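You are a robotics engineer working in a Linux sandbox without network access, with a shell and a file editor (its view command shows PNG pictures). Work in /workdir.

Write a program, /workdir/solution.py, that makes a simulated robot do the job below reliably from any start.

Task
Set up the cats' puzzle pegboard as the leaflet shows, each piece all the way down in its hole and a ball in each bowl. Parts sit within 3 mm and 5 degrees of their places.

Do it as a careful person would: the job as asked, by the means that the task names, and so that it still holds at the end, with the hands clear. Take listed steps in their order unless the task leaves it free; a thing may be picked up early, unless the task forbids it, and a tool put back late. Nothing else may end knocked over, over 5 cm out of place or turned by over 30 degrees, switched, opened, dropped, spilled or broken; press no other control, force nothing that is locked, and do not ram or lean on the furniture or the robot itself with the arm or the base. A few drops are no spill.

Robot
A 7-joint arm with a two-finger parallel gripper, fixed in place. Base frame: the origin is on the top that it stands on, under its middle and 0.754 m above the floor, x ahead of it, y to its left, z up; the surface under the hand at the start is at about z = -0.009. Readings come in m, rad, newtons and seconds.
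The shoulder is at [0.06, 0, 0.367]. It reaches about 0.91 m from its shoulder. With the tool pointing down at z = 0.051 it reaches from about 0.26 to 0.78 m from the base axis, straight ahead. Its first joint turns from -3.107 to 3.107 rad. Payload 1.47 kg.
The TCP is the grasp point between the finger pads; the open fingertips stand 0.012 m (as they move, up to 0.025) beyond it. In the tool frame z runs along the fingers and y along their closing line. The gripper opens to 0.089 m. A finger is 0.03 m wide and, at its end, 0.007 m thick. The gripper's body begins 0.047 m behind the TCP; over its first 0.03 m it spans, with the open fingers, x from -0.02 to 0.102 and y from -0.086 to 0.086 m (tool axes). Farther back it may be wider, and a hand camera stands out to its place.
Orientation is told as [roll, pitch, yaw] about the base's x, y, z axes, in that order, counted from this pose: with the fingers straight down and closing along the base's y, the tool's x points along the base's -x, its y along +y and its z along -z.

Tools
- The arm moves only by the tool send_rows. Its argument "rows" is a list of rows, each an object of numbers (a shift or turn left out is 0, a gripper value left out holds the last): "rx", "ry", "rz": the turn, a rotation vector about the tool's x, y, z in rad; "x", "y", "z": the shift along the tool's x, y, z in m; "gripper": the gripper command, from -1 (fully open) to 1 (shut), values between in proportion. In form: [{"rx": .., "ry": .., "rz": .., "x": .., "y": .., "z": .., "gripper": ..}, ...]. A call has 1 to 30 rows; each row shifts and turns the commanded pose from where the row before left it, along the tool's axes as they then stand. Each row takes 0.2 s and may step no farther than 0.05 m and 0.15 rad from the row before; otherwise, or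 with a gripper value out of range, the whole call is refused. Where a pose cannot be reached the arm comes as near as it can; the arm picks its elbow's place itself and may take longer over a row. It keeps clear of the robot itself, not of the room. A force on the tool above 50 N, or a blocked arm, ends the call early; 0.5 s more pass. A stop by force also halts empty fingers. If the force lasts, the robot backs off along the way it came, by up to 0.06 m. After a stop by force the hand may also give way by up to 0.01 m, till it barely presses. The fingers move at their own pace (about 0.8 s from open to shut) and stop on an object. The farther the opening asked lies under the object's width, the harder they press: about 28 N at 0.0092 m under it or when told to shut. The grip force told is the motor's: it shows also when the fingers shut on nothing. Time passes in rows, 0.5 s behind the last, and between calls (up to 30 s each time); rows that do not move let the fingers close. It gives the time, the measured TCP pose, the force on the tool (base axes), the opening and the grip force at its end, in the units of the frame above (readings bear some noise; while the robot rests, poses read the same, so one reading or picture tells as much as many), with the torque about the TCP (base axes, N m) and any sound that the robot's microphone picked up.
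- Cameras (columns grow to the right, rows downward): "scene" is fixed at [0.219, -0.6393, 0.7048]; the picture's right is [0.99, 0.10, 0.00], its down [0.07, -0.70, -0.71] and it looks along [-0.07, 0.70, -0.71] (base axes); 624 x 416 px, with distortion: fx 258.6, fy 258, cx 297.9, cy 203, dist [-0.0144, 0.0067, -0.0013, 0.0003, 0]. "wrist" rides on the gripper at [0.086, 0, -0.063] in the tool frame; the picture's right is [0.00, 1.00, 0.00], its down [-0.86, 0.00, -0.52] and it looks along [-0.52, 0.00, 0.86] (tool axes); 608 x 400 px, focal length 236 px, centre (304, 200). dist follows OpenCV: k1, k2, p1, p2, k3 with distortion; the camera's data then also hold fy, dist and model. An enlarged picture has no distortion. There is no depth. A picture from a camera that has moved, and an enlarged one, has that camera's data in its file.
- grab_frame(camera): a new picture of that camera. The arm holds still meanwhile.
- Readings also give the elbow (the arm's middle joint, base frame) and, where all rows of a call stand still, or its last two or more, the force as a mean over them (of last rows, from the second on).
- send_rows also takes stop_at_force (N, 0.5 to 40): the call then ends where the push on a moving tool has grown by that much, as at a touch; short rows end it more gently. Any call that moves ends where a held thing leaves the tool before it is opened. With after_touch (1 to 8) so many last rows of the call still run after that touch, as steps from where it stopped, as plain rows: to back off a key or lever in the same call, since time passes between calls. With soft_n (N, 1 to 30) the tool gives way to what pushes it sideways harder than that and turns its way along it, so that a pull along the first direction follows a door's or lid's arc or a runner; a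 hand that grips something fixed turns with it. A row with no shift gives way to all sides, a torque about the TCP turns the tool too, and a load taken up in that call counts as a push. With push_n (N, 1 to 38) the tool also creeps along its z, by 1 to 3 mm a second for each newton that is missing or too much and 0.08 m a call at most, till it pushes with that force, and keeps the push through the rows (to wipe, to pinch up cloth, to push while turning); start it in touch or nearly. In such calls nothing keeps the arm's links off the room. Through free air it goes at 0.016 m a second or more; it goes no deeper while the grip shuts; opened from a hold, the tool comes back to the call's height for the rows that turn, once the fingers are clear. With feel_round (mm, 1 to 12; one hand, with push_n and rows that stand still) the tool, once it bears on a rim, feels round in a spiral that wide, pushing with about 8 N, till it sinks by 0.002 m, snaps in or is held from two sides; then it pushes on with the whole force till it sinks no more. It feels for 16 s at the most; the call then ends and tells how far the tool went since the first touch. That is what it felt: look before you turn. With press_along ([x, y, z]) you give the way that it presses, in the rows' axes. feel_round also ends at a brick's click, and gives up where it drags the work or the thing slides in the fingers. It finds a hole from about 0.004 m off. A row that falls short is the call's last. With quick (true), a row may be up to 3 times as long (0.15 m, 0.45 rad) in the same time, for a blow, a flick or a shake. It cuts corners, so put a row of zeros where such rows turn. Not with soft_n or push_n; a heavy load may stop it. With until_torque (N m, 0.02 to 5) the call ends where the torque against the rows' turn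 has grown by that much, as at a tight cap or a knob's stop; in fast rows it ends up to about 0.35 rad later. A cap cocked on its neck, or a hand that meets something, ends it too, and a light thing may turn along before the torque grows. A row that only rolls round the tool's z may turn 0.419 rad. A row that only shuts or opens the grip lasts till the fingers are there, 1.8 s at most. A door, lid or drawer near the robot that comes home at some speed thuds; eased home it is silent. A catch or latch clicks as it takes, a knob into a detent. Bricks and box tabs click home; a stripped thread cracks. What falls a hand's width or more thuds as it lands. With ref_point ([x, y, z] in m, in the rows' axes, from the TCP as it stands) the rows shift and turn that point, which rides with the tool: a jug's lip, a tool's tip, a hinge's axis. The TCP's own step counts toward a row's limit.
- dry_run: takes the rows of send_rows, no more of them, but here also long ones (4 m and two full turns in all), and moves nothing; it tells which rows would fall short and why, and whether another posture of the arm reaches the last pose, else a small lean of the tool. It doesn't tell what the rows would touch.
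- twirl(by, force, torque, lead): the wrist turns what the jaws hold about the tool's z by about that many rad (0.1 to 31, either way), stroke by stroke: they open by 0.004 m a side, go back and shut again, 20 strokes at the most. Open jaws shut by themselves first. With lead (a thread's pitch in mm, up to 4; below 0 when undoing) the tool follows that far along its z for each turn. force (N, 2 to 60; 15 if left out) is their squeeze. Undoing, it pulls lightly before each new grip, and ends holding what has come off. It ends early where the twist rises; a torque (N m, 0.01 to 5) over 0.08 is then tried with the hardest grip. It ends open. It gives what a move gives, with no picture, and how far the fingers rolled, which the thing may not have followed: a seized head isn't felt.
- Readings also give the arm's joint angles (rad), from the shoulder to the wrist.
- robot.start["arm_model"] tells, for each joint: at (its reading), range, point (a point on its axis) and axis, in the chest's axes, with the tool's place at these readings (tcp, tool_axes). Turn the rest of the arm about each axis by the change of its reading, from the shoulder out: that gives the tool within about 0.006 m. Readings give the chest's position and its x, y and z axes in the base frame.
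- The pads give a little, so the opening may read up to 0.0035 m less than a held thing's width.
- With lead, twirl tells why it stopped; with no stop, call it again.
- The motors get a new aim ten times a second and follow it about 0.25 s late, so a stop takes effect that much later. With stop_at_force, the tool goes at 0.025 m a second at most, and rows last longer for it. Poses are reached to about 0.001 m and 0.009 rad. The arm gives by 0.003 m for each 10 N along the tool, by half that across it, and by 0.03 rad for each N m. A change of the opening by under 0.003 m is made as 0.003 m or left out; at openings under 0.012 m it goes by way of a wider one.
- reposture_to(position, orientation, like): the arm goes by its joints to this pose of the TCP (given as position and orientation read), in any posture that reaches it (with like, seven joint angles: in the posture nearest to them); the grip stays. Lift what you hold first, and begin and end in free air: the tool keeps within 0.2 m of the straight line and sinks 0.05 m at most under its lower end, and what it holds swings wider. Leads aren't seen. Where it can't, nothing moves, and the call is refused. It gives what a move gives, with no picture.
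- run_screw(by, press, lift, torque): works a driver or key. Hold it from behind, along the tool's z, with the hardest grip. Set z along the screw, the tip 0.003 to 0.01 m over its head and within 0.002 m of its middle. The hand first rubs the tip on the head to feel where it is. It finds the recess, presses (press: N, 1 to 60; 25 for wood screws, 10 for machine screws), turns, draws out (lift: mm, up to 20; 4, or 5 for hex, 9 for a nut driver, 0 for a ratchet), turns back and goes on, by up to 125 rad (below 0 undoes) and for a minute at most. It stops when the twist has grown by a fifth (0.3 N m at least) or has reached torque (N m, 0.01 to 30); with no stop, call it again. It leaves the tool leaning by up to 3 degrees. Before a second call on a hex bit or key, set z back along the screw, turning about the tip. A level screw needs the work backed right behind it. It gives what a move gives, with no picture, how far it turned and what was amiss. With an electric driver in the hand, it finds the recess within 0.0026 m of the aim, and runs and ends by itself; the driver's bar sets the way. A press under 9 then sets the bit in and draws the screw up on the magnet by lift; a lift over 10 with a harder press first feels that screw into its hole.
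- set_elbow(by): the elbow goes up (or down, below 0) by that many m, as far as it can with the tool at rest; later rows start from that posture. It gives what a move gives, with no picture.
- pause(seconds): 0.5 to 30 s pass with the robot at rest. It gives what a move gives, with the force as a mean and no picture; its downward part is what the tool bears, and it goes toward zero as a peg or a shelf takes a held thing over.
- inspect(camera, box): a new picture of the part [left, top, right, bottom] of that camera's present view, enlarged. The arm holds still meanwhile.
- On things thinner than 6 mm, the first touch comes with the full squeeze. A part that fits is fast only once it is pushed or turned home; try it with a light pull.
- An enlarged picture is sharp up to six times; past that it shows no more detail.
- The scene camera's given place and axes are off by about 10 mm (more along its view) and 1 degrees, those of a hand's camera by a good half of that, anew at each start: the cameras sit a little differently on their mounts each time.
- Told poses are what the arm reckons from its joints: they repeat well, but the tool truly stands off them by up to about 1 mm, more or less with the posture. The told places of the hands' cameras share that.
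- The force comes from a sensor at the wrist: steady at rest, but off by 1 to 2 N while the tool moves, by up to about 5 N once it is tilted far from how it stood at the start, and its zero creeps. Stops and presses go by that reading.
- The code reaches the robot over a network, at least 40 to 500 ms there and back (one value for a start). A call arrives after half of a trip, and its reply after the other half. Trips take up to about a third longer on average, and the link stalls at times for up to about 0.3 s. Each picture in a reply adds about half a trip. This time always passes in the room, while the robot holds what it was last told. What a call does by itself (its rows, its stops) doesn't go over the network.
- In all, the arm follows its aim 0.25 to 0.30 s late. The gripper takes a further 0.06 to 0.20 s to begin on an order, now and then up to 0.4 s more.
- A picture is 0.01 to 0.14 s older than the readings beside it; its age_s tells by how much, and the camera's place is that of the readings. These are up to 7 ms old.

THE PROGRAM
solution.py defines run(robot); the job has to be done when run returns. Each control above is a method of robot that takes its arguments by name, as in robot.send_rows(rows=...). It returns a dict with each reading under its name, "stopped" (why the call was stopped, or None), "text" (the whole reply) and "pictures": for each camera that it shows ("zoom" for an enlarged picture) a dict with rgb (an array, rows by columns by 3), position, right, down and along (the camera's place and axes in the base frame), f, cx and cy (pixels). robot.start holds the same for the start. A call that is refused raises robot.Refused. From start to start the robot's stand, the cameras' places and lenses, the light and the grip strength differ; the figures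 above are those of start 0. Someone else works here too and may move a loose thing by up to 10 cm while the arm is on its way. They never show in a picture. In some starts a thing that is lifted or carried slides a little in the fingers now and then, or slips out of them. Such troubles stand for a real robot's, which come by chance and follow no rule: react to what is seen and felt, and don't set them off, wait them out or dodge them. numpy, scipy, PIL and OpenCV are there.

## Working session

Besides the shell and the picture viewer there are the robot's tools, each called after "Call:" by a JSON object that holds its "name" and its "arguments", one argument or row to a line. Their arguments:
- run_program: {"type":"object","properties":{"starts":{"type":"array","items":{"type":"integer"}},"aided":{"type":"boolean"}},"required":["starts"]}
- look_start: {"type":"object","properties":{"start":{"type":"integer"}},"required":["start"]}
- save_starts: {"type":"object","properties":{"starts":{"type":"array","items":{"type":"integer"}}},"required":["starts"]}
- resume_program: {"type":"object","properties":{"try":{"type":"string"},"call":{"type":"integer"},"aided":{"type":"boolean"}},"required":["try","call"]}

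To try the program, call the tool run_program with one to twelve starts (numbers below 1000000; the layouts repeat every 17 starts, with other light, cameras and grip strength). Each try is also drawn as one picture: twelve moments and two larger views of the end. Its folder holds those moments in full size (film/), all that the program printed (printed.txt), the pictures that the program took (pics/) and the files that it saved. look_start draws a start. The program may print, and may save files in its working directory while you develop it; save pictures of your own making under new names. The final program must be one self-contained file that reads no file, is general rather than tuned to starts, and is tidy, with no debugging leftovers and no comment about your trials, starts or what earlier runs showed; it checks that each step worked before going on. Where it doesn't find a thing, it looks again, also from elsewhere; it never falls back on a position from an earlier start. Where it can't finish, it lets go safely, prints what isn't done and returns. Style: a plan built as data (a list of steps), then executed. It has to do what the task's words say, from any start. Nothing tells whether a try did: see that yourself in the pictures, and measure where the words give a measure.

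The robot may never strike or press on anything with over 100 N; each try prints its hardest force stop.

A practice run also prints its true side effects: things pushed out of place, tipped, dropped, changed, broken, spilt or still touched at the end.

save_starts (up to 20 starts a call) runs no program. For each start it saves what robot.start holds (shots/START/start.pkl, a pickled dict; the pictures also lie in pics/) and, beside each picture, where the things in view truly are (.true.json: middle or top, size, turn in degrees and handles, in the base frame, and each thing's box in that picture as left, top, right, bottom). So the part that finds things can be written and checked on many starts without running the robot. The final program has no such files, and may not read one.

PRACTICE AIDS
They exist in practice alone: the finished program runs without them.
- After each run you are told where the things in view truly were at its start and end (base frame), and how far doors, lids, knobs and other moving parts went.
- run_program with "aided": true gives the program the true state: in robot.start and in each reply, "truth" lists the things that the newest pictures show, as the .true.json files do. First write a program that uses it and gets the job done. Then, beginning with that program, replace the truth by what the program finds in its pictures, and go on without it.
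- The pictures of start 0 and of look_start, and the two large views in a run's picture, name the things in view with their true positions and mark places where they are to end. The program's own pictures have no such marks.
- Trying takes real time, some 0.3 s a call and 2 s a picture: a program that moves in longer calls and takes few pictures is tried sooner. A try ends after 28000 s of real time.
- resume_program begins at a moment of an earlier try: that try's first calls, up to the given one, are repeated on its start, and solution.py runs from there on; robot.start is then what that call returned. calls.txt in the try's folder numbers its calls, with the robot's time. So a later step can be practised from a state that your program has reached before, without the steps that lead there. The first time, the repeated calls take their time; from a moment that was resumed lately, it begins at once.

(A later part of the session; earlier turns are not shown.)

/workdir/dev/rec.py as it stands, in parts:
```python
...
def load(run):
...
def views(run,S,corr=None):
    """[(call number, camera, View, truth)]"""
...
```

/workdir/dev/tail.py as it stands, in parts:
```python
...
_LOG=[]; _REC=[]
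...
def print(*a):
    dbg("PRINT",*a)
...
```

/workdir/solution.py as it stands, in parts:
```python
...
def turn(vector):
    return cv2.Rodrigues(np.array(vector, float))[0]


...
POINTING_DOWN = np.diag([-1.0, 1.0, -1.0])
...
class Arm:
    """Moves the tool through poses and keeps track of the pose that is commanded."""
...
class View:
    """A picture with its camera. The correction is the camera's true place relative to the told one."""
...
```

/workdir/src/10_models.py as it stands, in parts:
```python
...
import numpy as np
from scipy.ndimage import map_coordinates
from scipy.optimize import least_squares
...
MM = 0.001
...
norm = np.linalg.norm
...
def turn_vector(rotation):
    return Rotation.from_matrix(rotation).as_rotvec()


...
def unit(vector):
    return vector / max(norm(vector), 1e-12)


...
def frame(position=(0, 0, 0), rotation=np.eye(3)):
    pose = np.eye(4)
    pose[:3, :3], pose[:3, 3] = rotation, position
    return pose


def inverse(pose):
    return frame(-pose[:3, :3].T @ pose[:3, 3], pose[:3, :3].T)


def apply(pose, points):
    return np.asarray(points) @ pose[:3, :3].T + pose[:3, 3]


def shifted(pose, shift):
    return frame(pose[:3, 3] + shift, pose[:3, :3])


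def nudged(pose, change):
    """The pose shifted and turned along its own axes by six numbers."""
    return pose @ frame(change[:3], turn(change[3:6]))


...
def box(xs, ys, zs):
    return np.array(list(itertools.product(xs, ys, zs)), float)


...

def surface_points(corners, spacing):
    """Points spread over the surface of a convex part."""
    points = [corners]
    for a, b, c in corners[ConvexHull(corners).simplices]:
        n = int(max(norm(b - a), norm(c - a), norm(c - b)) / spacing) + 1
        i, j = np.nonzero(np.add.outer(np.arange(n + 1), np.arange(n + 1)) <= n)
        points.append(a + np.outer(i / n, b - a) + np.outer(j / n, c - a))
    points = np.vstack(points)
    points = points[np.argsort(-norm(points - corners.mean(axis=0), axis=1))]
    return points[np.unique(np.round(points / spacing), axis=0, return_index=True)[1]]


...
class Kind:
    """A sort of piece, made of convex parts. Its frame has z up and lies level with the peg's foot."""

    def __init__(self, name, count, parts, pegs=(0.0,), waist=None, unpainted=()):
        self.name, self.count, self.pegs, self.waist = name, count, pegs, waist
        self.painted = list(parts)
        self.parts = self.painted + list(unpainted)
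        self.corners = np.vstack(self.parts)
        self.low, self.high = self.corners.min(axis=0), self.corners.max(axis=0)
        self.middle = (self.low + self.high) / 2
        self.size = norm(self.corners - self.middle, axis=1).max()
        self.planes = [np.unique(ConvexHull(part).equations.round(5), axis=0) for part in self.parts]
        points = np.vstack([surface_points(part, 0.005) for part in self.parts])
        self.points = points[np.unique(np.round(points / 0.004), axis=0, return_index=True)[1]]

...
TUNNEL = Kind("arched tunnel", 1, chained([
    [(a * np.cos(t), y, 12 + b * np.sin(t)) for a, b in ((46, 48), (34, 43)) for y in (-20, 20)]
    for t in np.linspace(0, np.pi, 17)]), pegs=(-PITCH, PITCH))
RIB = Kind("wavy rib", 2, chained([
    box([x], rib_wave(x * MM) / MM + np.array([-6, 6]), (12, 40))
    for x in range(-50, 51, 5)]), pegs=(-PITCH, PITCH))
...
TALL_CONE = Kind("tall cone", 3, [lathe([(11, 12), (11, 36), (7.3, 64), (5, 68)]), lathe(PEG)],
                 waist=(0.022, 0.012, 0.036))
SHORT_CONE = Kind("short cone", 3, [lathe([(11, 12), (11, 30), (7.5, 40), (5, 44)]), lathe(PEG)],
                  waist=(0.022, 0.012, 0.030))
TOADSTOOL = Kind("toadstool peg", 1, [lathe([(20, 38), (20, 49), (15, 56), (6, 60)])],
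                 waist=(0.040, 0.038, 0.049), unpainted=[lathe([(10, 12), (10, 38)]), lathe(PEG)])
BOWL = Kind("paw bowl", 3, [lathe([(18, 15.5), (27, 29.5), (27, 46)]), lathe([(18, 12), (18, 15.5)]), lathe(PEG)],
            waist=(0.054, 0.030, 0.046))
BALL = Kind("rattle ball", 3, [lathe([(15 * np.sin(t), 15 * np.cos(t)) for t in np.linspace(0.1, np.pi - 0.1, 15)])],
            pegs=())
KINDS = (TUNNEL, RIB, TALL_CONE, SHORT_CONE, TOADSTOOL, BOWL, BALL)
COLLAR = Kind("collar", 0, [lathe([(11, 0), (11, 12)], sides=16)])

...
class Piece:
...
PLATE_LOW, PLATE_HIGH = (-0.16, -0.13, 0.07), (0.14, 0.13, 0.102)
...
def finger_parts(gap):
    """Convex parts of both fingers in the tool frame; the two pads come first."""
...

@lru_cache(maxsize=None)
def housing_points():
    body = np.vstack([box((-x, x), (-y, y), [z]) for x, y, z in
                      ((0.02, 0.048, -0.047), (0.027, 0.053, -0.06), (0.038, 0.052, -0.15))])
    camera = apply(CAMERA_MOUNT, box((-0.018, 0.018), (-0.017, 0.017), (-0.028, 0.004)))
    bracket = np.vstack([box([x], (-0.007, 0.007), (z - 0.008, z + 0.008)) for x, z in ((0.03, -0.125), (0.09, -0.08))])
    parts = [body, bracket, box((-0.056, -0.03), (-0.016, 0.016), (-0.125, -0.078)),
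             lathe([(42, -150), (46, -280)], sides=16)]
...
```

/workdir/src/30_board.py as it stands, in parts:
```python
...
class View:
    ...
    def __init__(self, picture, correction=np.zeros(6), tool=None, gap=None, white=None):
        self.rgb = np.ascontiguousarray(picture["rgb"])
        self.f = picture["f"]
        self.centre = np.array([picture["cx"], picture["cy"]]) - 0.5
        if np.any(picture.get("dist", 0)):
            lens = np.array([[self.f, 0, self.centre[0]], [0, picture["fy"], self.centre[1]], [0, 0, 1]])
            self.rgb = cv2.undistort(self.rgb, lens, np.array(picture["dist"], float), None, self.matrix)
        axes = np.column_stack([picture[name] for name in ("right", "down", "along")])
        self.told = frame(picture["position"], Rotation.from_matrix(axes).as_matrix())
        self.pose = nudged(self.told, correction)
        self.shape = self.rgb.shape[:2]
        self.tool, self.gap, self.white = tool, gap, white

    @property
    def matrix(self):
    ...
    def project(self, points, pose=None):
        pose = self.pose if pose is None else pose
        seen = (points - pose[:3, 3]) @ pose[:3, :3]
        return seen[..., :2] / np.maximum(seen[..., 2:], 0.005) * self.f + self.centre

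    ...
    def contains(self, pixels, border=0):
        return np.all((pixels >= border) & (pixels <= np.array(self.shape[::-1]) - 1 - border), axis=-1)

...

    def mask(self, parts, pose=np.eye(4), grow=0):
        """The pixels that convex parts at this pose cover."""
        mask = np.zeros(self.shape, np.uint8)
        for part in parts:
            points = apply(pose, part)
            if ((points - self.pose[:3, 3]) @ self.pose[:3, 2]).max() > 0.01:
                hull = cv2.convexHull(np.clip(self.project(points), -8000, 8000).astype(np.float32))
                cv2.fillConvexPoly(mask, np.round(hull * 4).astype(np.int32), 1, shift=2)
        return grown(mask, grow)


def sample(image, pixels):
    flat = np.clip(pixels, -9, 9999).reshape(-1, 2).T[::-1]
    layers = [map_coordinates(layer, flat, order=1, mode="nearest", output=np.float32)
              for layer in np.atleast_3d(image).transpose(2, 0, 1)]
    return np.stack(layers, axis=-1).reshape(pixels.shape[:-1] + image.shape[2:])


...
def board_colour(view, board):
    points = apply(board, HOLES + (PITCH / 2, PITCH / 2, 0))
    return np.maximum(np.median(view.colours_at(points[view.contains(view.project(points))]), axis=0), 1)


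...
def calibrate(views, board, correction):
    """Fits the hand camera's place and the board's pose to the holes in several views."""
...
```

View /workdir/tmp/m.png

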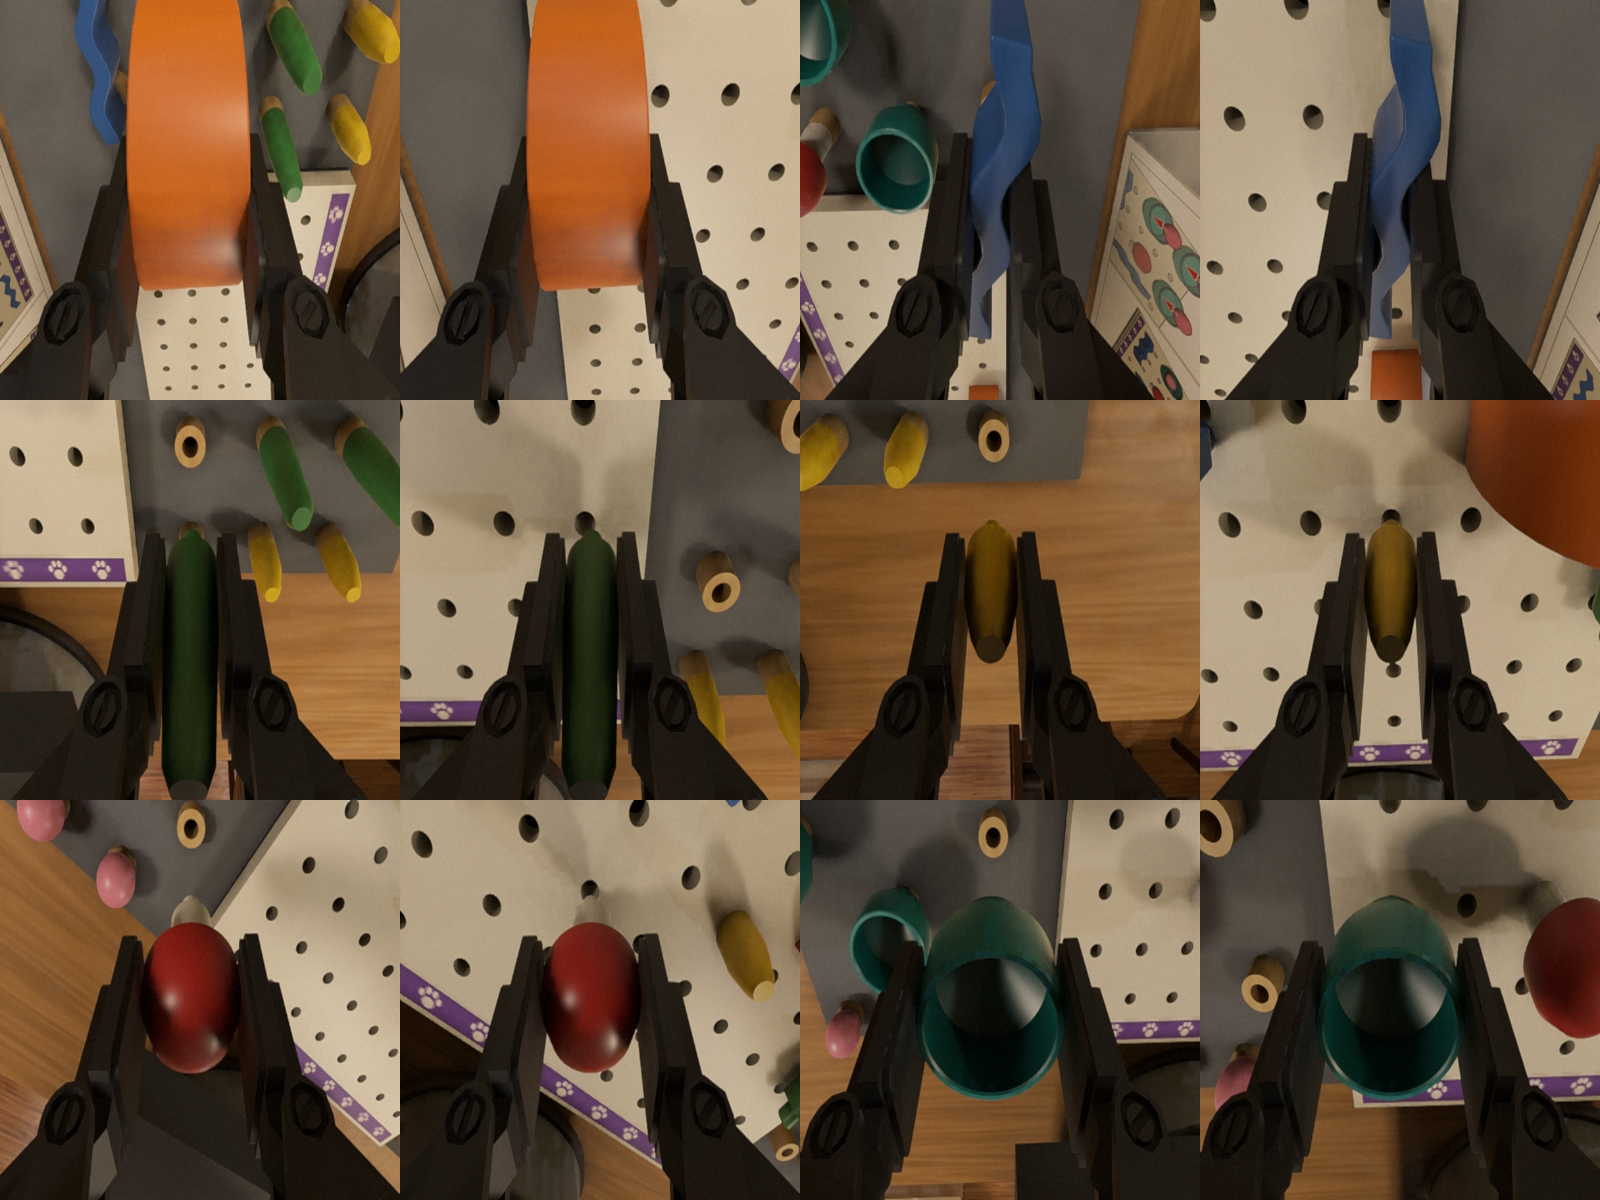

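```bash
cd /workdir && python - <<'E'
import re
p='src/10_models.py'; s=open(p).read()
s=s.replace('''    def __init__(self, name, count, parts, pegs=(0.0,), waist=None, unpainted=()):
        self.name, self.count, self.pegs, self.waist = name, count, pegs, waist
''','''    def __init__(self, name, count, parts, pegs=(0.0,), waist=None, unpainted=()):
        self.name, self.count, self.pegs, self.waist = name, count, pegs, waist
        self.is_long = len(pegs) > 1
''')
s=s.replace("self.planes = [np.unique(ConvexHull(part).equations.round(5), axis=0) for part in self.parts]","self.planes = [faces(part) for part in self.parts]")
s=s.replace('''def surface_points(''','''def faces(corners):
    """The planes that bound a convex part, as outward normal and offset."""
    return np.unique(ConvexHull(corners).equations.round(5), axis=0)


def pierced(planes, start, ends):
    """Which of the lines from one start to these ends pass through a convex part."""
    a, b = planes[:, :3] @ start + planes[:, 3], ends @ planes[:, :3].T + planes[:, 3]
    crossing = a / np.where(a == b, 1e-12, a - b)
    return np.where(a >= b, crossing, 0).max(axis=1, initial=0) < np.where(a < b, crossing, 1).min(axis=1, initial=1)


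def surface_points(''')
s=s.replace('''COLLAR = Kind(''','''# Hue, its tolerance (degrees) and least saturation, once the picture is balanced on the cream board.
COLOURS = {TUNNEL: (23, 10, 0.64), RIB: (220, 20, 0.30), TALL_CONE: (108, 32, 0.24), SHORT_CONE: (47, 9, 0.56),
           TOADSTOOL: (2, 10, 0.53), BOWL: (172, 28, 0.25), BALL: (346, 18, 0.20)}
CREAM = np.array([1.0, 0.97, 0.895])
COLLAR = Kind(''')
open(p,'w').write(s)
p='src/30_board.py'; s=open(p).read()
s=s.replace('''        self.tool, self.gap, self.white = tool, gap, white
''','''        self.tool, self.gap, self.white = tool, gap, white
        self.tints = {}
''')
s=s.replace('''    def mask(self, parts''','''    def scale_at(self, point):
        """Pixels per metre."""
        return self.f / max((point - self.pose[:3, 3]) @ self.pose[:3, 2], 0.02)

    def tint(self, kind):
        """How well each pixel's colour suits this kind of piece, from 0 to 1."""
        if not self.tints:
            balanced = cv2.GaussianBlur((self.rgb / self.white).astype(np.float32), (0, 0), 0.8)
            hue, saturation, value = cv2.split(cv2.cvtColor(balanced, cv2.COLOR_RGB2HSV))
            saturation *= value / (value + 0.02)
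            for each, (middle, tolerance, least) in COLOURS.items():
                off = abs((hue - middle + 180) % 360 - 180) / tolerance
                self.tints[each] = np.clip(0.5 + np.minimum(2 * (1 - off), 8 * (saturation - least)), 0, 1)
            self.tints[BALL] *= np.clip(0.5 + 8 * (0.6 - saturation), 0, 1)
        return self.tints[kind]

    def mask(self, parts''')
open(p,'w').write(s)
E
cat > src/40_pieces.py <<'E'
# ---------------------------------------------------------------- seeing the pieces

def hidden(view, points, others):
    """Which points lie behind the fingers, the robot's stand or other pieces."""
    solids = [(np.eye(4), [faces(box(*zip(PLATE_LOW, PLATE_HIGH)))])]
    if view.tool is not None:
        solids.append((view.tool, finger_faces(round(view.gap / MM))))
    eye, middle = view.pose[:3, 3], points.mean(axis=0)
    spread = norm(points - middle, axis=1).max()
    solids += [(other.pose, other.kind.planes) for other in others
               if norm(np.cross(other.middle - eye, unit(middle - eye))) < other.kind.size + spread]
    behind = np.zeros(len(points), bool)
    for pose, parts in solids:
        start, ends = apply(inverse(pose), eye), apply(inverse(pose), points + 0.02 * (eye - points))
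        for planes in parts:
            behind |= pierced(planes, start, ends)
    return behind


def outline(view, parts, pose, spacing):
    """Points on the outline of convex parts (in their own frame), with the outward directions in the picture."""
    points, normals = [], []
    for part in parts:
        pixels = view.project(apply(pose, part))
        ring = cv2.convexHull(pixels.astype(np.float32), returnPoints=False).ravel()
        ring = np.r_[ring, ring[0]]
        sides = np.diff(pixels[ring], axis=0)
        along = np.r_[0, np.cumsum(norm(sides, axis=1))]
        marks = np.arange(spacing / 2, along[-1], spacing)
        sides = sides[np.searchsorted(along, marks) - 1]
        points.append(np.column_stack([np.interp(marks, along, axis) for axis in part[ring].T]))
        normals.append(sides[:, ::-1] * (1, -1) / norm(sides, axis=1, keepdims=True))
    points, normals = np.vstack(points), np.vstack(normals)
    beyond = view.project(apply(pose, points)) + 2 * normals
    outer = view.contains(beyond, 4) & (sample(view.mask(parts, pose).astype(np.float32), beyond) < 0.3)
    return points[outer], normals[outer]


def edge_offsets(view, kind, pixels, normals, reach):
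    """How far along each normal the piece's colour ends, and how clear that edge is."""
    steps = np.arange(-reach - 4, reach + 4.1, 0.5)
    lines = pixels[:, None] + steps[:, None] * normals[:, None]
    between = (steps[1:] + steps[:-1]) / 2
    fall = gaussian_filter1d(-np.diff(sample(view.tint(kind), lines), axis=1), 3, axis=1) * 8
    best = np.argmax(fall * np.exp(-0.5 * (between / reach) ** 2) * (abs(between) <= reach), axis=1)
    change = norm(np.diff(gaussian_filter1d(sample(view.rgb, lines), 1, axis=1), axis=1), axis=2)
    change *= np.exp(-0.5 * ((between - between[best, None] - 0.5) / 2.0) ** 2)
    weight = np.maximum(change - 0.5 * change.max(axis=1, keepdims=True), 0) + 1e-9
    clear = np.clip(2 * fall[np.arange(len(best)), best] - 0.5, 0, 1) * np.clip(change.max(axis=1) / 8, 0.2, 1)
    return weight @ between / weight.sum(axis=1), clear


def fit_outline(views, kind, pose, slack, others=(), about=None, reach=0.008):
    """Moves a piece onto its outline in the views. Slack is its play along and round the axes of `about`."""
    about = frame(apply(pose, kind.middle)) if about is None else about
    slack = np.array(slack, float)

    def moved(x):
        return nudged(about, x * slack) @ inverse(about) @ pose

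    def errors(x):
        return np.concatenate([np.sum((view.project(apply(moved(x), points)) - aims) * normals, axis=1)
                               for view, points, aims, normals, _ in edges])

    x = np.zeros(6)
    for search in np.geomspace(reach, 0.001, 6):
        edges = []
        for view in views:
            scale = view.scale_at(apply(moved(x), kind.middle))
            points, normals = outline(view, kind.painted, moved(x), max(1.5, 0.0012 * scale))
            if len(points):
                placed = apply(moved(x), points)
                pixels = view.project(placed)
                offsets, clear = edge_offsets(view, kind, pixels, normals, max(2.5, search * scale))
                edges.append((view, points, pixels + offsets[:, None] * normals, normals / scale,
                              clear * ~hidden(view, placed, others)))
        for _ in range(3 if edges else 0):
            miss = errors(x)
            slope = np.column_stack([(errors(x + 1e-3 * step) - miss) / 1e-3 for step in np.eye(6)])
            weight = np.concatenate([edge[4] for edge in edges]) / (1 + (2.5 * miss / search) ** 2) / search ** 2
            x -= np.linalg.solve(slope.T * weight @ slope + np.eye(6), slope.T @ (weight * miss) + x)
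    return moved(x)


def agreement(view, kind, pose, others=()):
    """The share of a piece's visible outline that the picture confirms, and the share that is visible."""
    scale = view.scale_at(apply(pose, kind.middle))
    points, normals = outline(view, kind.painted, pose, max(1.5, 0.0012 * scale))
    if len(points) < 8:
        return 0.0, 0.0
    points = apply(pose, points)
    shown = ~hidden(view, points, others)
    offsets, clear = edge_offsets(view, kind, view.project(points), normals, max(3, 0.003 * scale))
    confirmed = shown & (clear > 0.05) & (abs(offsets) < max(1.5, 0.0015 * scale))
    return confirmed.sum() / max(shown.sum(), 8), shown.mean() * view.contains(view.project(apply(pose, kind.points))).mean()


E
python - <<'E'
p='/workdir/src/10_models.py'; s=open(p).read()
s=s.replace("from scipy.ndimage import map_coordinates","from scipy.ndimage import gaussian_filter1d, map_coordinates")
s=s.replace('''@lru_cache(maxsize=None)
def housing_points''','''@lru_cache(maxsize=None)
def finger_faces(gap_mm):
    return [faces(part) for part in finger_parts(gap_mm * MM)]


@lru_cache(maxsize=None)
def housing_points''')
open(p,'w').write(s)
E
cat > dev/viz.py <<'E'
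import cv2,numpy as np
def draw(S,v,items,img=None,sc=1):
    img=cv2.resize(v.rgb[...,::-1],None,fx=sc,fy=sc,interpolation=cv2.INTER_CUBIC) if img is None else img
    for k,p,c in items:
        pts,n=S.outline(v,k.parts,p,3/sc*1.5)
        if len(pts):
            for u in (v.project(S.apply(p,pts))+.5)*sc-.5: img[int(round(u[1])),int(round(u[0]))]=c
    return img
def sheet(ims,n,out='tmp/m.png'):
    H=max(i.shape[0] for i in ims);W=max(i.shape[1] for i in ims)
    L=[cv2.copyMakeBorder(i,0,H-i.shape[0],0,W-i.shape[1],0) for i in ims]
    while len(L)%n: L.append(L[0]*0)
    cv2.imwrite(out,np.vstack([np.hstack(L[i:i+n]) for i in range(0,len(L),n)]))
E
cat > mk.sh <<'E'
#!/bin/sh
cd /workdir; cat src/*.py "$@" dev/tail.py > solution.py
E
chmod +x mk.sh; ./mk.sh dev/e5.py
cat > tmp/t4.py <<'E'
import sys,time; sys.path[:0]=['.','dev']
import solution as S, rec, viz, numpy as np, cv2
np.set_printoptions(suppress=True,linewidth=200,precision=1)
K={k.name:k for k in S.KINDS}
KIT=[(S.RIB,.28,.1),(S.RIB,-.28,.1),(S.TUNNEL,.28,.035)]+[(S.TALL_CONE,x,-.037) for x in(.22,.28,.34)]+[(S.SHORT_CONE,x,-.1) for x in(.22,.28,.34)]+[(S.BOWL,-.228,.03),(S.BOWL,-.304,-.015),(S.BOWL,-.38,.03),(S.TOADSTOOL,-.225,-.045)]+[(S.BALL,x,-.105) for x in(-.255,-.317,-.379)]
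rng=np.random.default_rng(0)
out={}
t0=time.time();n=0
for s in (0,2,4,7,16):
    V,board,start=rec.views(f'runs/008_start{s}',S)
    white=S.board_colour(V[0][2],board)/S.CREAM
    P=[S.Piece(k,board@S.frame((x,y,-.016 if k is not S.BALL else 0.0005))) for k,x,y in KIT]
    for i in (9,10,11,12):
        v=V[i][2]; v.white=white
        for j,p in enumerate(P):
            if (KIT[j][1]<0)!=(i<11): continue
            o=[q for q in P if q is not p]
            f=S.fit_outline([v],p.kind,S.shifted(p.pose,np.r_[rng.normal(0,.003,2),0]),(.01,.01,0,0,0,.2*p.kind.is_long),o); n+=1
            a=S.agreement(v,p.kind,f,o)
            out.setdefault(j,[]).append(np.r_[(S.inverse(p.pose)@f)[:2,3]*1000,a[0]*100])
print((time.time()-t0)/n)
for j,l in sorted(out.items()): print(KIT[j][0].name[:8].ljust(8),' | '.join('%4.1f %4.1f %3d'%tuple(x) for x in l))
E
python tmp/t4.py
```

```text
0.03748714178800583
wavy rib  0.3 -2.0  93 | -0.1 -1.6  89 |  0.1 -0.9  93 | -0.1 -0.9  85 |  0.5 -0.9  91 |  0.0 -1.4  88 | -0.3 -0.9  93 | -0.4 -0.1  85 |  0.2 -2.0  91 |  0.2 -2.0  89
wavy rib -0.3  1.7  91 | -0.4  1.1  86 | -0.2  0.0  91 |  0.2  0.2  89 | -0.1  0.9  93 | -0.1  0.4  77 | -0.1  0.6  92 |  0.3  0.3  84 |  0.0  1.2  91 |  0.1  1.1  79
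arched t  0.4 -1.8  95 |  0.1 -1.7  98 |  0.2 -0.6  97 |  0.3 -1.2  98 |  0.3 -0.7  96 | -0.0 -1.2  98 | -0.3 -0.6  97 | -0.3 -0.6  98 |  0.3 -1.7  96 |  0.1 -1.8  96
tall con  0.3 -1.7  98 | -0.0 -1.3  98 |  0.0 -0.6  98 |  0.1 -0.7 100 | -0.4 -0.7  94 | -0.5 -0.9 100 | -0.4 -0.7 100 | -0.7 -0.2 100 | -0.2 -1.4  92 | -0.2 -1.3 100
tall con  0.3 -1.6  97 |  0.2 -1.4 100 | -0.0 -0.4 100 |  0.5 -0.6 100 |  0.2 -0.4 100 |  0.1 -0.6 100 | -0.3 -0.5 100 | -0.1 -0.1 100 |  0.1 -1.4 100 |  0.3 -1.1 100
tall con -0.1 -1.8 100 |  0.0 -1.4 100 |  0.1 -0.7  96 | -0.1 -0.7 100 |  0.5 -0.8 100 | -0.0 -0.9 100 | -0.1 -0.6  96 | -0.1 -0.4 100 |  0.1 -1.5 100 |  0.1 -1.4 100
short co  0.9 -1.0  91 |  0.3 -1.2  95 |  0.3 -0.2  82 |  0.5 -0.5  90 |  0.2 -0.6  87 |  0.2 -0.6  94 |  0.2  0.1  91 |  0.0 -0.1  90 |  0.4 -1.2  88 |  0.5 -1.0  95
short co  0.4 -1.1  87 |  0.2 -0.9  96 |  0.2  0.1  90 |  0.3 -0.2  96 |  0.2 -0.4 100 | -0.1 -0.2  98 | -0.0  1.3  97 | -0.1  0.7  94 |  0.3 -1.0  87 |  0.1 -0.6  96
short co  0.1 -1.4  88 | -0.1 -1.2  87 | -0.1 -0.1  86 | -0.1 -0.4  85 |  0.0 -0.6  93 | -0.5 -0.5  95 | -0.3 -0.2  92 | -0.4 -0.1  91 |  0.2 -1.4  86 | -0.2 -1.1  90
paw bowl -0.2  1.9  99 | -0.8  1.3  89 | -0.1  0.3  99 | -0.2  0.1  91 |  0.1  1.0 100 | -0.1  0.4  94 |  0.1  0.8 100 |  0.1  0.3  95 |  0.2  1.4 100 |  0.1  0.8  91
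paw bowl -0.1  2.0  99 | -0.5  1.4 100 |  0.2  0.4  96 |  0.1  0.2 100 |  0.3  1.5 100 | -0.0  0.4 100 |  0.3  1.0 100 |  0.2  0.3 100 |  0.5  1.8 100 |  0.3  1.1 100
paw bowl  0.5  2.1  91 |  0.3  1.2  92 |  0.9 -0.3  70 |  0.9  0.0  92 |  2.0  1.2  83 |  0.9  0.2  90 |  1.2  0.7  86 |  0.8  0.2  93 |  2.2  1.4  74 |  1.4  0.7  87
toadstoo -0.4  2.2 100 | -0.9  1.7 100 | -0.2  1.0 100 | -0.3  0.7 100 | -0.4  1.3 100 | -0.6  0.7 100 | -0.1  1.1 100 | -0.1  0.5 100 | -0.3  1.8 100 | -0.6  1.5 100
rattle b -0.3  2.0 100 | -0.7  1.8  95 |  0.2  0.8  96 | -0.1  0.9 100 | -0.1  1.0  94 | -0.2  0.8  98 | -0.1  1.2  89 |  0.0  0.7  98 | -0.1  1.8  94 | -0.1  1.6 100
rattle b -0.3  2.0 100 | -0.4  1.8 100 |  0.3  0.7  98 |  0.3  0.9  98 | -0.1  1.2  91 | -0.0  0.8 100 |  0.2  1.2 100 |  0.2  0.7 100 |  0.1  1.8  96 |  0.4  1.8 100
rattle b -0.3  2.0 100 | -0.3  1.7 100 |  0.4  0.7 100 |  0.4  0.6 100 |  0.0  1.5 100 |  0.2  0.8 100 |  0.4  1.1  98 |  0.4  0.7 100 |  0.3  2.2  96 |  0.8  1.9 100
```

```bash
cd /workdir && python - <<'E'
s=open('tmp/t4.py').read()
s=s.replace("    white=","""    corr=np.r_[(S.inverse(V[0][2].told)@V[0][2].pose)[:3,3],S.turn_vector((S.inverse(V[0][2].told)@V[0][2].pose)[:3,:3])]
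    c0=corr
    board,corr=S.calibrate([V[i][2] for i in eval(sys.argv[1])],board,corr); print(c0*1000,corr*1000,board[:3,3]*1000,S._LOG[-1][-60:])
    for x in V[:13]: x[2].pose=S.nudged(x[2].told,corr)
    white=""")
open('tmp/t5.py','w').write(s)
E
python tmp/t5.py 0,1,2,3,4,5,6,7,9,10,11,12; python tmp/t5.py 0,2,4,6,9,11
```

```text
[ 3.8  1.  -3.9 -3.2 13.2 -4.4] [ 3.9  0.9 -4.1 -4.3 11.9  0.7] [287.6 -91.   15.9]  -2.3] [40, 40, 35, 36, 36, 35, 38, 9, 14, 10, 18, 13] 0.169
[ 1.1 -0.9  4.7 -2.8 -1.5  4.3] [ 1.1 -1.   4.6 -3.2 -1.7  6.4] [287.6  86.9  21.2]  -1.6] [40, 40, 35, 36, 38, 35, 40, 8, 15, 10, 17, 12] 0.122
[  4.2  -1.1   1.1 -15.4  -0.3 -15. ] [  4.5  -1.    0.9 -15.2  -1.8 -13.5] [ 471.9 -264.5   17.3]   3.1] [40, 40, 37, 37, 33, 37, 40, 13, 17, 13, 27, 3] 0.146
[  1.6  -2.8   3.4   3.8  -3.  -10.3] [ 1.6 -2.7  3.5  4.  -3.3 -8.8] [ 243.8 -150.3   18.5]   -1.8] [40, 39, 38, 35, 38, 37, 35, 8, 17, 8, 14, 16] 0.126
[-0.2 -0.4 11.   2.  -8.6 -5.5] [  0.1  -0.6  11.    1.4 -10.5  -0.6] [ 237.3 -457.7   21.5]    2.6] [40, 40, 38, 36, 35, 36, 39, 9, 14, 10, 20, 0] 0.187
0.0610343337059021
wavy rib  0.3 -0.3  93 |  0.0 -0.1  89 |  0.0 -0.3  93 | -0.1 -0.4  85 |  0.4 -0.2  91 |  0.0 -0.8  88 | -0.4 -0.5  94 | -0.4  0.2  85 |  0.2 -0.3  92 |  0.3 -0.4  89
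wavy rib -0.3 -0.0  92 | -0.2 -0.4  87 | -0.3 -0.6  91 |  0.2 -0.4  89 | -0.2  0.3  93 | -0.1 -0.2  80 | -0.0 -0.0  92 |  0.4 -0.3  84 | -0.0 -0.3  91 |  0.2 -0.3  79
arched t  0.3 -0.1  96 |  0.3 -0.2  98 |  0.1  0.0  97 |  0.3 -0.6  98 |  0.2 -0.0  96 |  0.1 -0.6  98 | -0.3 -0.2  97 | -0.2 -0.3  98 |  0.2 -0.1  95 |  0.2 -0.2  96
tall con  0.2  0.0  98 |  0.1  0.2  98 | -0.0  0.0  98 |  0.1 -0.1 100 | -0.4 -0.0  94 | -0.4 -0.3 100 | -0.4 -0.2 100 | -0.6  0.1 100 | -0.3  0.1  92 | -0.1  0.3 100
tall con  0.2  0.1  97 |  0.4  0.1 100 | -0.1  0.2 100 |  0.5 -0.0 100 |  0.2  0.2 100 |  0.2  0.0 100 | -0.4 -0.1 100 | -0.1  0.2 100 |  0.1  0.1 100 |  0.4  0.5 100
tall con -0.1 -0.1 100 |  0.2  0.1 100 |  0.0 -0.1  98 | -0.1 -0.2 100 |  0.4 -0.1 100 |  0.0 -0.2 100 | -0.2 -0.1  96 | -0.1  0.0  98 |  0.1  0.1 100 |  0.3  0.2 100
short co  0.8  0.7  91 |  0.4  0.3  95 |  0.3  0.4  82 |  0.5  0.1  90 |  0.2 -0.0  87 |  0.2 -0.0  94 |  0.2  0.6  91 |  0.1  0.4  92 |  0.4  0.3  88 |  0.6  0.6  95
short co  0.3  0.6  87 |  0.3  0.5  96 |  0.1  0.7  90 |  0.3  0.4  96 |  0.2  0.3  97 | -0.0  0.4  96 | -0.0  1.8  97 | -0.1  1.1  94 |  0.3  0.6  87 |  0.3  0.9  95
short co  0.1  0.4  88 |  0.0  0.3  89 | -0.1  0.5  86 | -0.1  0.1  85 | -0.0  0.1  93 | -0.3  0.1  95 | -0.3  0.3  92 | -0.4  0.4  91 |  0.2  0.3  84 |  0.0  0.5  90
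paw bowl -0.1  0.3  99 | -0.5 -0.2  89 | -0.1 -0.3 100 | -0.1 -0.5  91 |  0.0  0.4 100 | -0.1 -0.0  94 |  0.1  0.3 100 |  0.2 -0.2  94 |  0.2 -0.0 100 |  0.2 -0.5  92
paw bowl -0.1  0.3  99 | -0.2 -0.2 100 |  0.2 -0.3  96 |  0.2 -0.4 100 |  0.3  0.9 100 |  0.0 -0.1 100 |  0.4  0.4 100 |  0.3 -0.2 100 |  0.4  0.3 100 |  0.3 -0.4 100
paw bowl  0.6  0.5  91 |  0.6 -0.4  93 |  0.9 -0.9  72 |  0.9 -0.6  92 |  2.0  0.6  81 |  1.0 -0.4  90 |  1.2  0.1  84 |  1.0 -0.4  92 |  2.1 -0.1  76 |  1.5 -0.8  87
toadstoo -0.3  0.5 100 | -0.6  0.2 100 | -0.2  0.4 100 | -0.3  0.1 100 | -0.4  0.7 100 | -0.4  0.2 100 | -0.1  0.6 100 | -0.0  0.1 100 | -0.2  0.3 100 | -0.5  0.0 100
rattle b -0.2  0.3 100 | -0.4  0.2  95 |  0.1  0.1  96 | -0.0  0.2 100 | -0.0  0.3  94 | -0.1  0.2  98 | -0.0  0.7  91 |  0.1  0.2  98 | -0.0  0.2  94 |  0.1  0.1 100
rattle b -0.2  0.3 100 | -0.1  0.3 100 |  0.3  0.1  98 |  0.3  0.3  98 | -0.2  0.5  91 |  0.1  0.2 100 |  0.3  0.8 100 |  0.4  0.3 100 |  0.1  0.2  96 |  0.5  0.3 100
rattle b -0.2  0.3 100 |  0.1  0.3 100 |  0.3  0.0 100 |  0.5  0.0 100 | -0.0  0.8 100 |  0.3  0.2 100 |  0.5  0.6  98 |  0.6  0.2 100 |  0.3  0.6  96 |  0.9  0.4 100
[ 3.8  1.  -3.9 -3.2 13.2 -4.4] [ 3.7  1.2 -4.4 -3.6 12.7  1. ] [287.6 -91.1  16.3] 0.   0.   0.3 -0.1  0.  -2.3] [40, 35, 36, 38, 14, 18] 0.116
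[ 1.1 -0.9  4.7 -2.8 -1.5  4.3] [ 1.1 -1.3  4.9 -3.6 -1.9  6.3] [287.7  86.8  20.7] 0.   0.   0.3  0.1  0.  -1.6] [40, 35, 38, 40, 15, 17] 0.111
[  4.2  -1.1   1.1 -15.4  -0.3 -15. ] [  4.6  -0.6   0.6 -14.5  -2.2 -13. ] [ 471.8 -264.5   17.8] 0.  -0.   0.5 -0.3  0.   3.1] [40, 37, 33, 40, 17, 27] 0.124
[  1.6  -2.8   3.4   3.8  -3.  -10.3] [ 1.7 -2.4  3.1  4.7 -3.7 -8.6] [ 243.9 -150.3   18.8] 0.  -0.   0.2 -0.2  0.  -1.8] [40, 38, 38, 35, 17, 14] 0.116
[-0.2 -0.4 11.   2.  -8.6 -5.5] [  0.1  -0.8  11.1   0.9 -10.4  -0.9] [ 237.3 -457.7   21.3] 0.  -0.   0.2 -0.5  0.   2.6] [40, 38, 35, 39, 14, 20] 0.163
0.05032314956188202
wavy rib  0.1 -0.4  93 | -0.0 -0.4  89 |  0.1 -0.3  93 | -0.2 -0.3  86 |  0.2 -0.2  91 |  0.2 -0.7  88 | -0.5 -0.4  94 | -0.3  0.3  85 |  0.2 -0.4  92 |  0.1 -0.5  89
wavy rib -0.2 -0.3  92 | -0.0 -0.5  87 | -0.5 -0.6  91 |  0.0 -0.5  89 | -0.1  0.0  93 | -0.0 -0.2  81 |  0.1 -0.1  92 |  0.6 -0.4  84 | -0.2 -0.3  91 |  0.1 -0.4  78
arched t  0.1 -0.1  96 |  0.3 -0.6  98 |  0.2 -0.0  97 |  0.2 -0.5  98 |  0.1 -0.0  96 |  0.2 -0.4  98 | -0.4 -0.1  96 | -0.2 -0.3  98 |  0.3 -0.1  94 |  0.0 -0.3  96
tall con -0.0 -0.0  98 |  0.1 -0.1  98 |  0.0 -0.1  98 | -0.1 -0.0 100 | -0.6 -0.1  94 | -0.2 -0.1 100 | -0.4 -0.2 100 | -0.5  0.1 100 | -0.2  0.0  92 | -0.3  0.1 100
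tall con  0.0  0.1  97 |  0.3 -0.2 100 |  0.0  0.2 100 |  0.4  0.1 100 |  0.0  0.2 100 |  0.4  0.3 100 | -0.4 -0.0 100 |  0.0  0.2 100 |  0.2  0.1 100 |  0.2  0.3 100
tall con -0.4 -0.2 100 |  0.1 -0.2 100 |  0.2 -0.1  98 | -0.2 -0.0 100 |  0.2 -0.1 100 |  0.2  0.1 100 | -0.2 -0.0  96 |  0.0 -0.0 100 |  0.2  0.1 100 |  0.2  0.1 100
short co  0.6  0.7  91 |  0.4  0.0  95 |  0.4  0.3  82 |  0.3  0.2  90 |  0.0  0.0  87 |  0.4  0.2  94 |  0.2  0.7  91 |  0.2  0.3  92 |  0.4  0.1  88 |  0.4  0.4  95
short co  0.1  0.6  87 |  0.3  0.3  96 |  0.3  0.7  90 |  0.2  0.5  96 |  0.0  0.3  97 |  0.1  0.6  98 | -0.1  1.9  97 |  0.0  1.0  94 |  0.4  0.5  87 |  0.1  0.8  95
short co -0.2  0.3  88 | -0.1  0.1  89 | -0.0  0.5  86 | -0.1  0.2  85 | -0.2  0.1  93 | -0.1  0.4  95 | -0.4  0.4  92 | -0.3  0.4  91 |  0.3  0.2  84 | -0.1  0.3  90
paw bowl -0.1  0.1  99 | -0.4 -0.3  90 | -0.3 -0.3 100 | -0.3 -0.7  91 |  0.1  0.2 100 | -0.0 -0.0  94 |  0.3  0.2 100 |  0.3 -0.3  94 |  0.1 -0.0 100 |  0.1 -0.6  92
paw bowl -0.0  0.1  99 | -0.1 -0.2 100 | -0.0 -0.3  97 | -0.0 -0.6 100 |  0.5  0.6 100 |  0.1 -0.1 100 |  0.5  0.3 100 |  0.5 -0.3 100 |  0.3  0.3  99 |  0.2 -0.5 100
paw bowl  0.7  0.3  91 |  0.8 -0.4  93 |  0.7 -0.9  72 |  0.7 -0.8  92 |  2.1  0.4  81 |  1.1 -0.4  90 |  1.4  0.0  84 |  1.1 -0.5  92 |  2.0 -0.1  76 |  1.3 -1.0  87
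toadstoo -0.3  0.3 100 | -0.5  0.1 100 | -0.4  0.3 100 | -0.4 -0.1 100 | -0.3  0.5 100 | -0.4  0.3 100 |  0.1  0.5 100 |  0.2  0.0 100 | -0.3  0.3 100 | -0.6 -0.1 100
rattle b -0.2  0.1 100 | -0.4  0.3  95 |  0.0  0.0  96 | -0.1  0.0 100 |  0.1  0.1  94 |  0.0  0.2  98 |  0.1  0.5  89 |  0.3  0.1  98 | -0.1  0.1  94 | -0.0 -0.1 100
rattle b -0.2  0.1 100 | -0.0  0.3 100 |  0.1 -0.0  98 |  0.2  0.0  98 | -0.0  0.3  91 |  0.2  0.2 100 |  0.5  0.6 100 |  0.6  0.1 100 | -0.0  0.2  96 |  0.3  0.1 100
rattle b -0.1  0.2 100 |  0.2  0.3 100 |  0.1 -0.1 100 |  0.3 -0.2 100 |  0.1  0.5 100 |  0.4  0.2 100 |  0.6  0.4  98 |  0.7  0.1  98 |  0.1  0.6  96 |  0.8  0.2 100
```

```bash
cd /workdir && cat > tmp/t6.py <<'E'
import sys,time,pickle; sys.path[:0]=['.','dev']
import solution as S, rec, viz, numpy as np, cv2
np.set_printoptions(suppress=True,linewidth=200,precision=1)
d=pickle.load(open('runs/007_start3/d.pkl','rb'))
corr=np.array([0.0049,0.0044,0.009,0.0024,0.0066,0.0142]); board=S.frame((0.2794,0.0022,0.0171),S.turn(-1.5888*S.Z))
def mk(k):
    r,p=d[k]
    class R: start=r
    a=S.Arm(R); return S.View(list(p['pictures'].values())[0],corr,a.pose,a.gap)
names=('tunnel','rib','tall','short','toad','bowl')
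board,corr=S.calibrate([mk(n+k) for n in names for k in '056'],board,corr); print(S._LOG[-1],corr*1000)
white=S.board_colour(mk('tunnel6'),board)/S.CREAM
ims=[]
for n,k,h in zip(names,S.KINDS,(.059,.043,.042,.042,.06,.05)):
    v=mk(n+'1'); v.white=white
    g=mk(n+'2').tool
    p0=S.frame((*g[:2,3],board[2,3]-.016),board[:3,:3])
    f=S.fit_outline([v],k,p0,(.01,.01,0,0,0,.2*k.is_long)); print(n,S.agreement(v,k,f),(f-p0)[:3,3]*1000)
    im=viz.draw(S,v,[(k,f,(255,255,255))],sc=1); ims.append(im)
    for j in '25':
        v=mk(n+j); v.white=white
        p0=v.tool@S.frame((0,0,h),S.POINTING_DOWN@S.turn((k is S.RIB)*-.22*S.Z))
        f=S.fit_outline([v],k,p0,(.003,.002,.003,.01,.1,.2*k.is_long),about=v.tool@S.frame((0,0,.015)),reach=.005)
        e=S.inverse(p0)@f; print('   ',e[:3,3]*1000,np.degrees(S.turn_vector(e[:3,:3])),np.array(S.agreement(v,k,f))*100)
        ims.append(viz.draw(S,v,[(k,f,(255,255,255))]))
viz.sheet(ims[:9],3); viz.sheet(ims[9:],3,'tmp/m2.png')
E
python tmp/t6.py
```

```text
[0] calibrate [ 0.   0.   0.   0.   0.   0.   0.3  0.   0.  -1.6] [33, 14, 28, 23, 7, 26, 14, 4, 28, 1, 11, 24, 22, 7, 25, 15, 1, 26] 0.256 [4.4 4.9 8.1 4.1 9.6 9.4]
tunnel (np.float64(1.0), np.float64(0.5199335548172758)) [ 2.3 -0.1  0. ]
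    [ 1.  -0.5  0.3] [-0.3  0.5  1.1] [84.6 95. ]
    [1.6 0.4 0.5] [-0.4 -1.1  1.4] [89.6 84. ]
rib (np.float64(0.6577540106951871), np.float64(0.6418786692759295)) [-0.7  1.4  0. ]
    [ 0.3 -0.  -1.9] [ 0.1 -0.4  0.3] [79.  79.2]
    [ 0.9  0.6 -2.1] [ 0.1 -0.4  0.3] [75.5 79.4]
tall (np.float64(1.0), np.float64(0.6402116402116402)) [-1.6  2.2  0. ]
    [1.  0.4 1.1] [0.1 2.  0. ] [90.5 85.9]
    [ 1.3 -0.2  0.9] [-0.   2.3 -0. ] [87.5 98.9]
short (np.float64(1.0), np.float64(0.9821428571428571)) [ 1.5 -1.4  0. ]
    [-1.1  0.4 -0.7] [-0.   0.1  0. ] [50.  91.8]
    [-0.8  0.2 -1. ] [0.  0.7 0. ] [ 61.6 100. ]
toad (np.float64(0.9736842105263158), np.float64(0.8365384615384616)) [-1.7  1.2  0. ]
    [1.9 0.4 0.5] [-0.  -1.1  0. ] [ 90. 100.]
    [ 2.4  0.1 -0.5] [-0.  -1.2  0. ] [ 91.7 100. ]
bowl (np.float64(0.6595744680851063), np.float64(0.7737789203084833)) [-0.7 -0.2  0. ]
    [ 1.4 -0.2 -0.3] [ 0.  -1.1  0. ] [ 72.5 100. ]
    [2.2 0.5 0. ] [-0.1 -2.  -0. ] [ 72.6 100. ]
```

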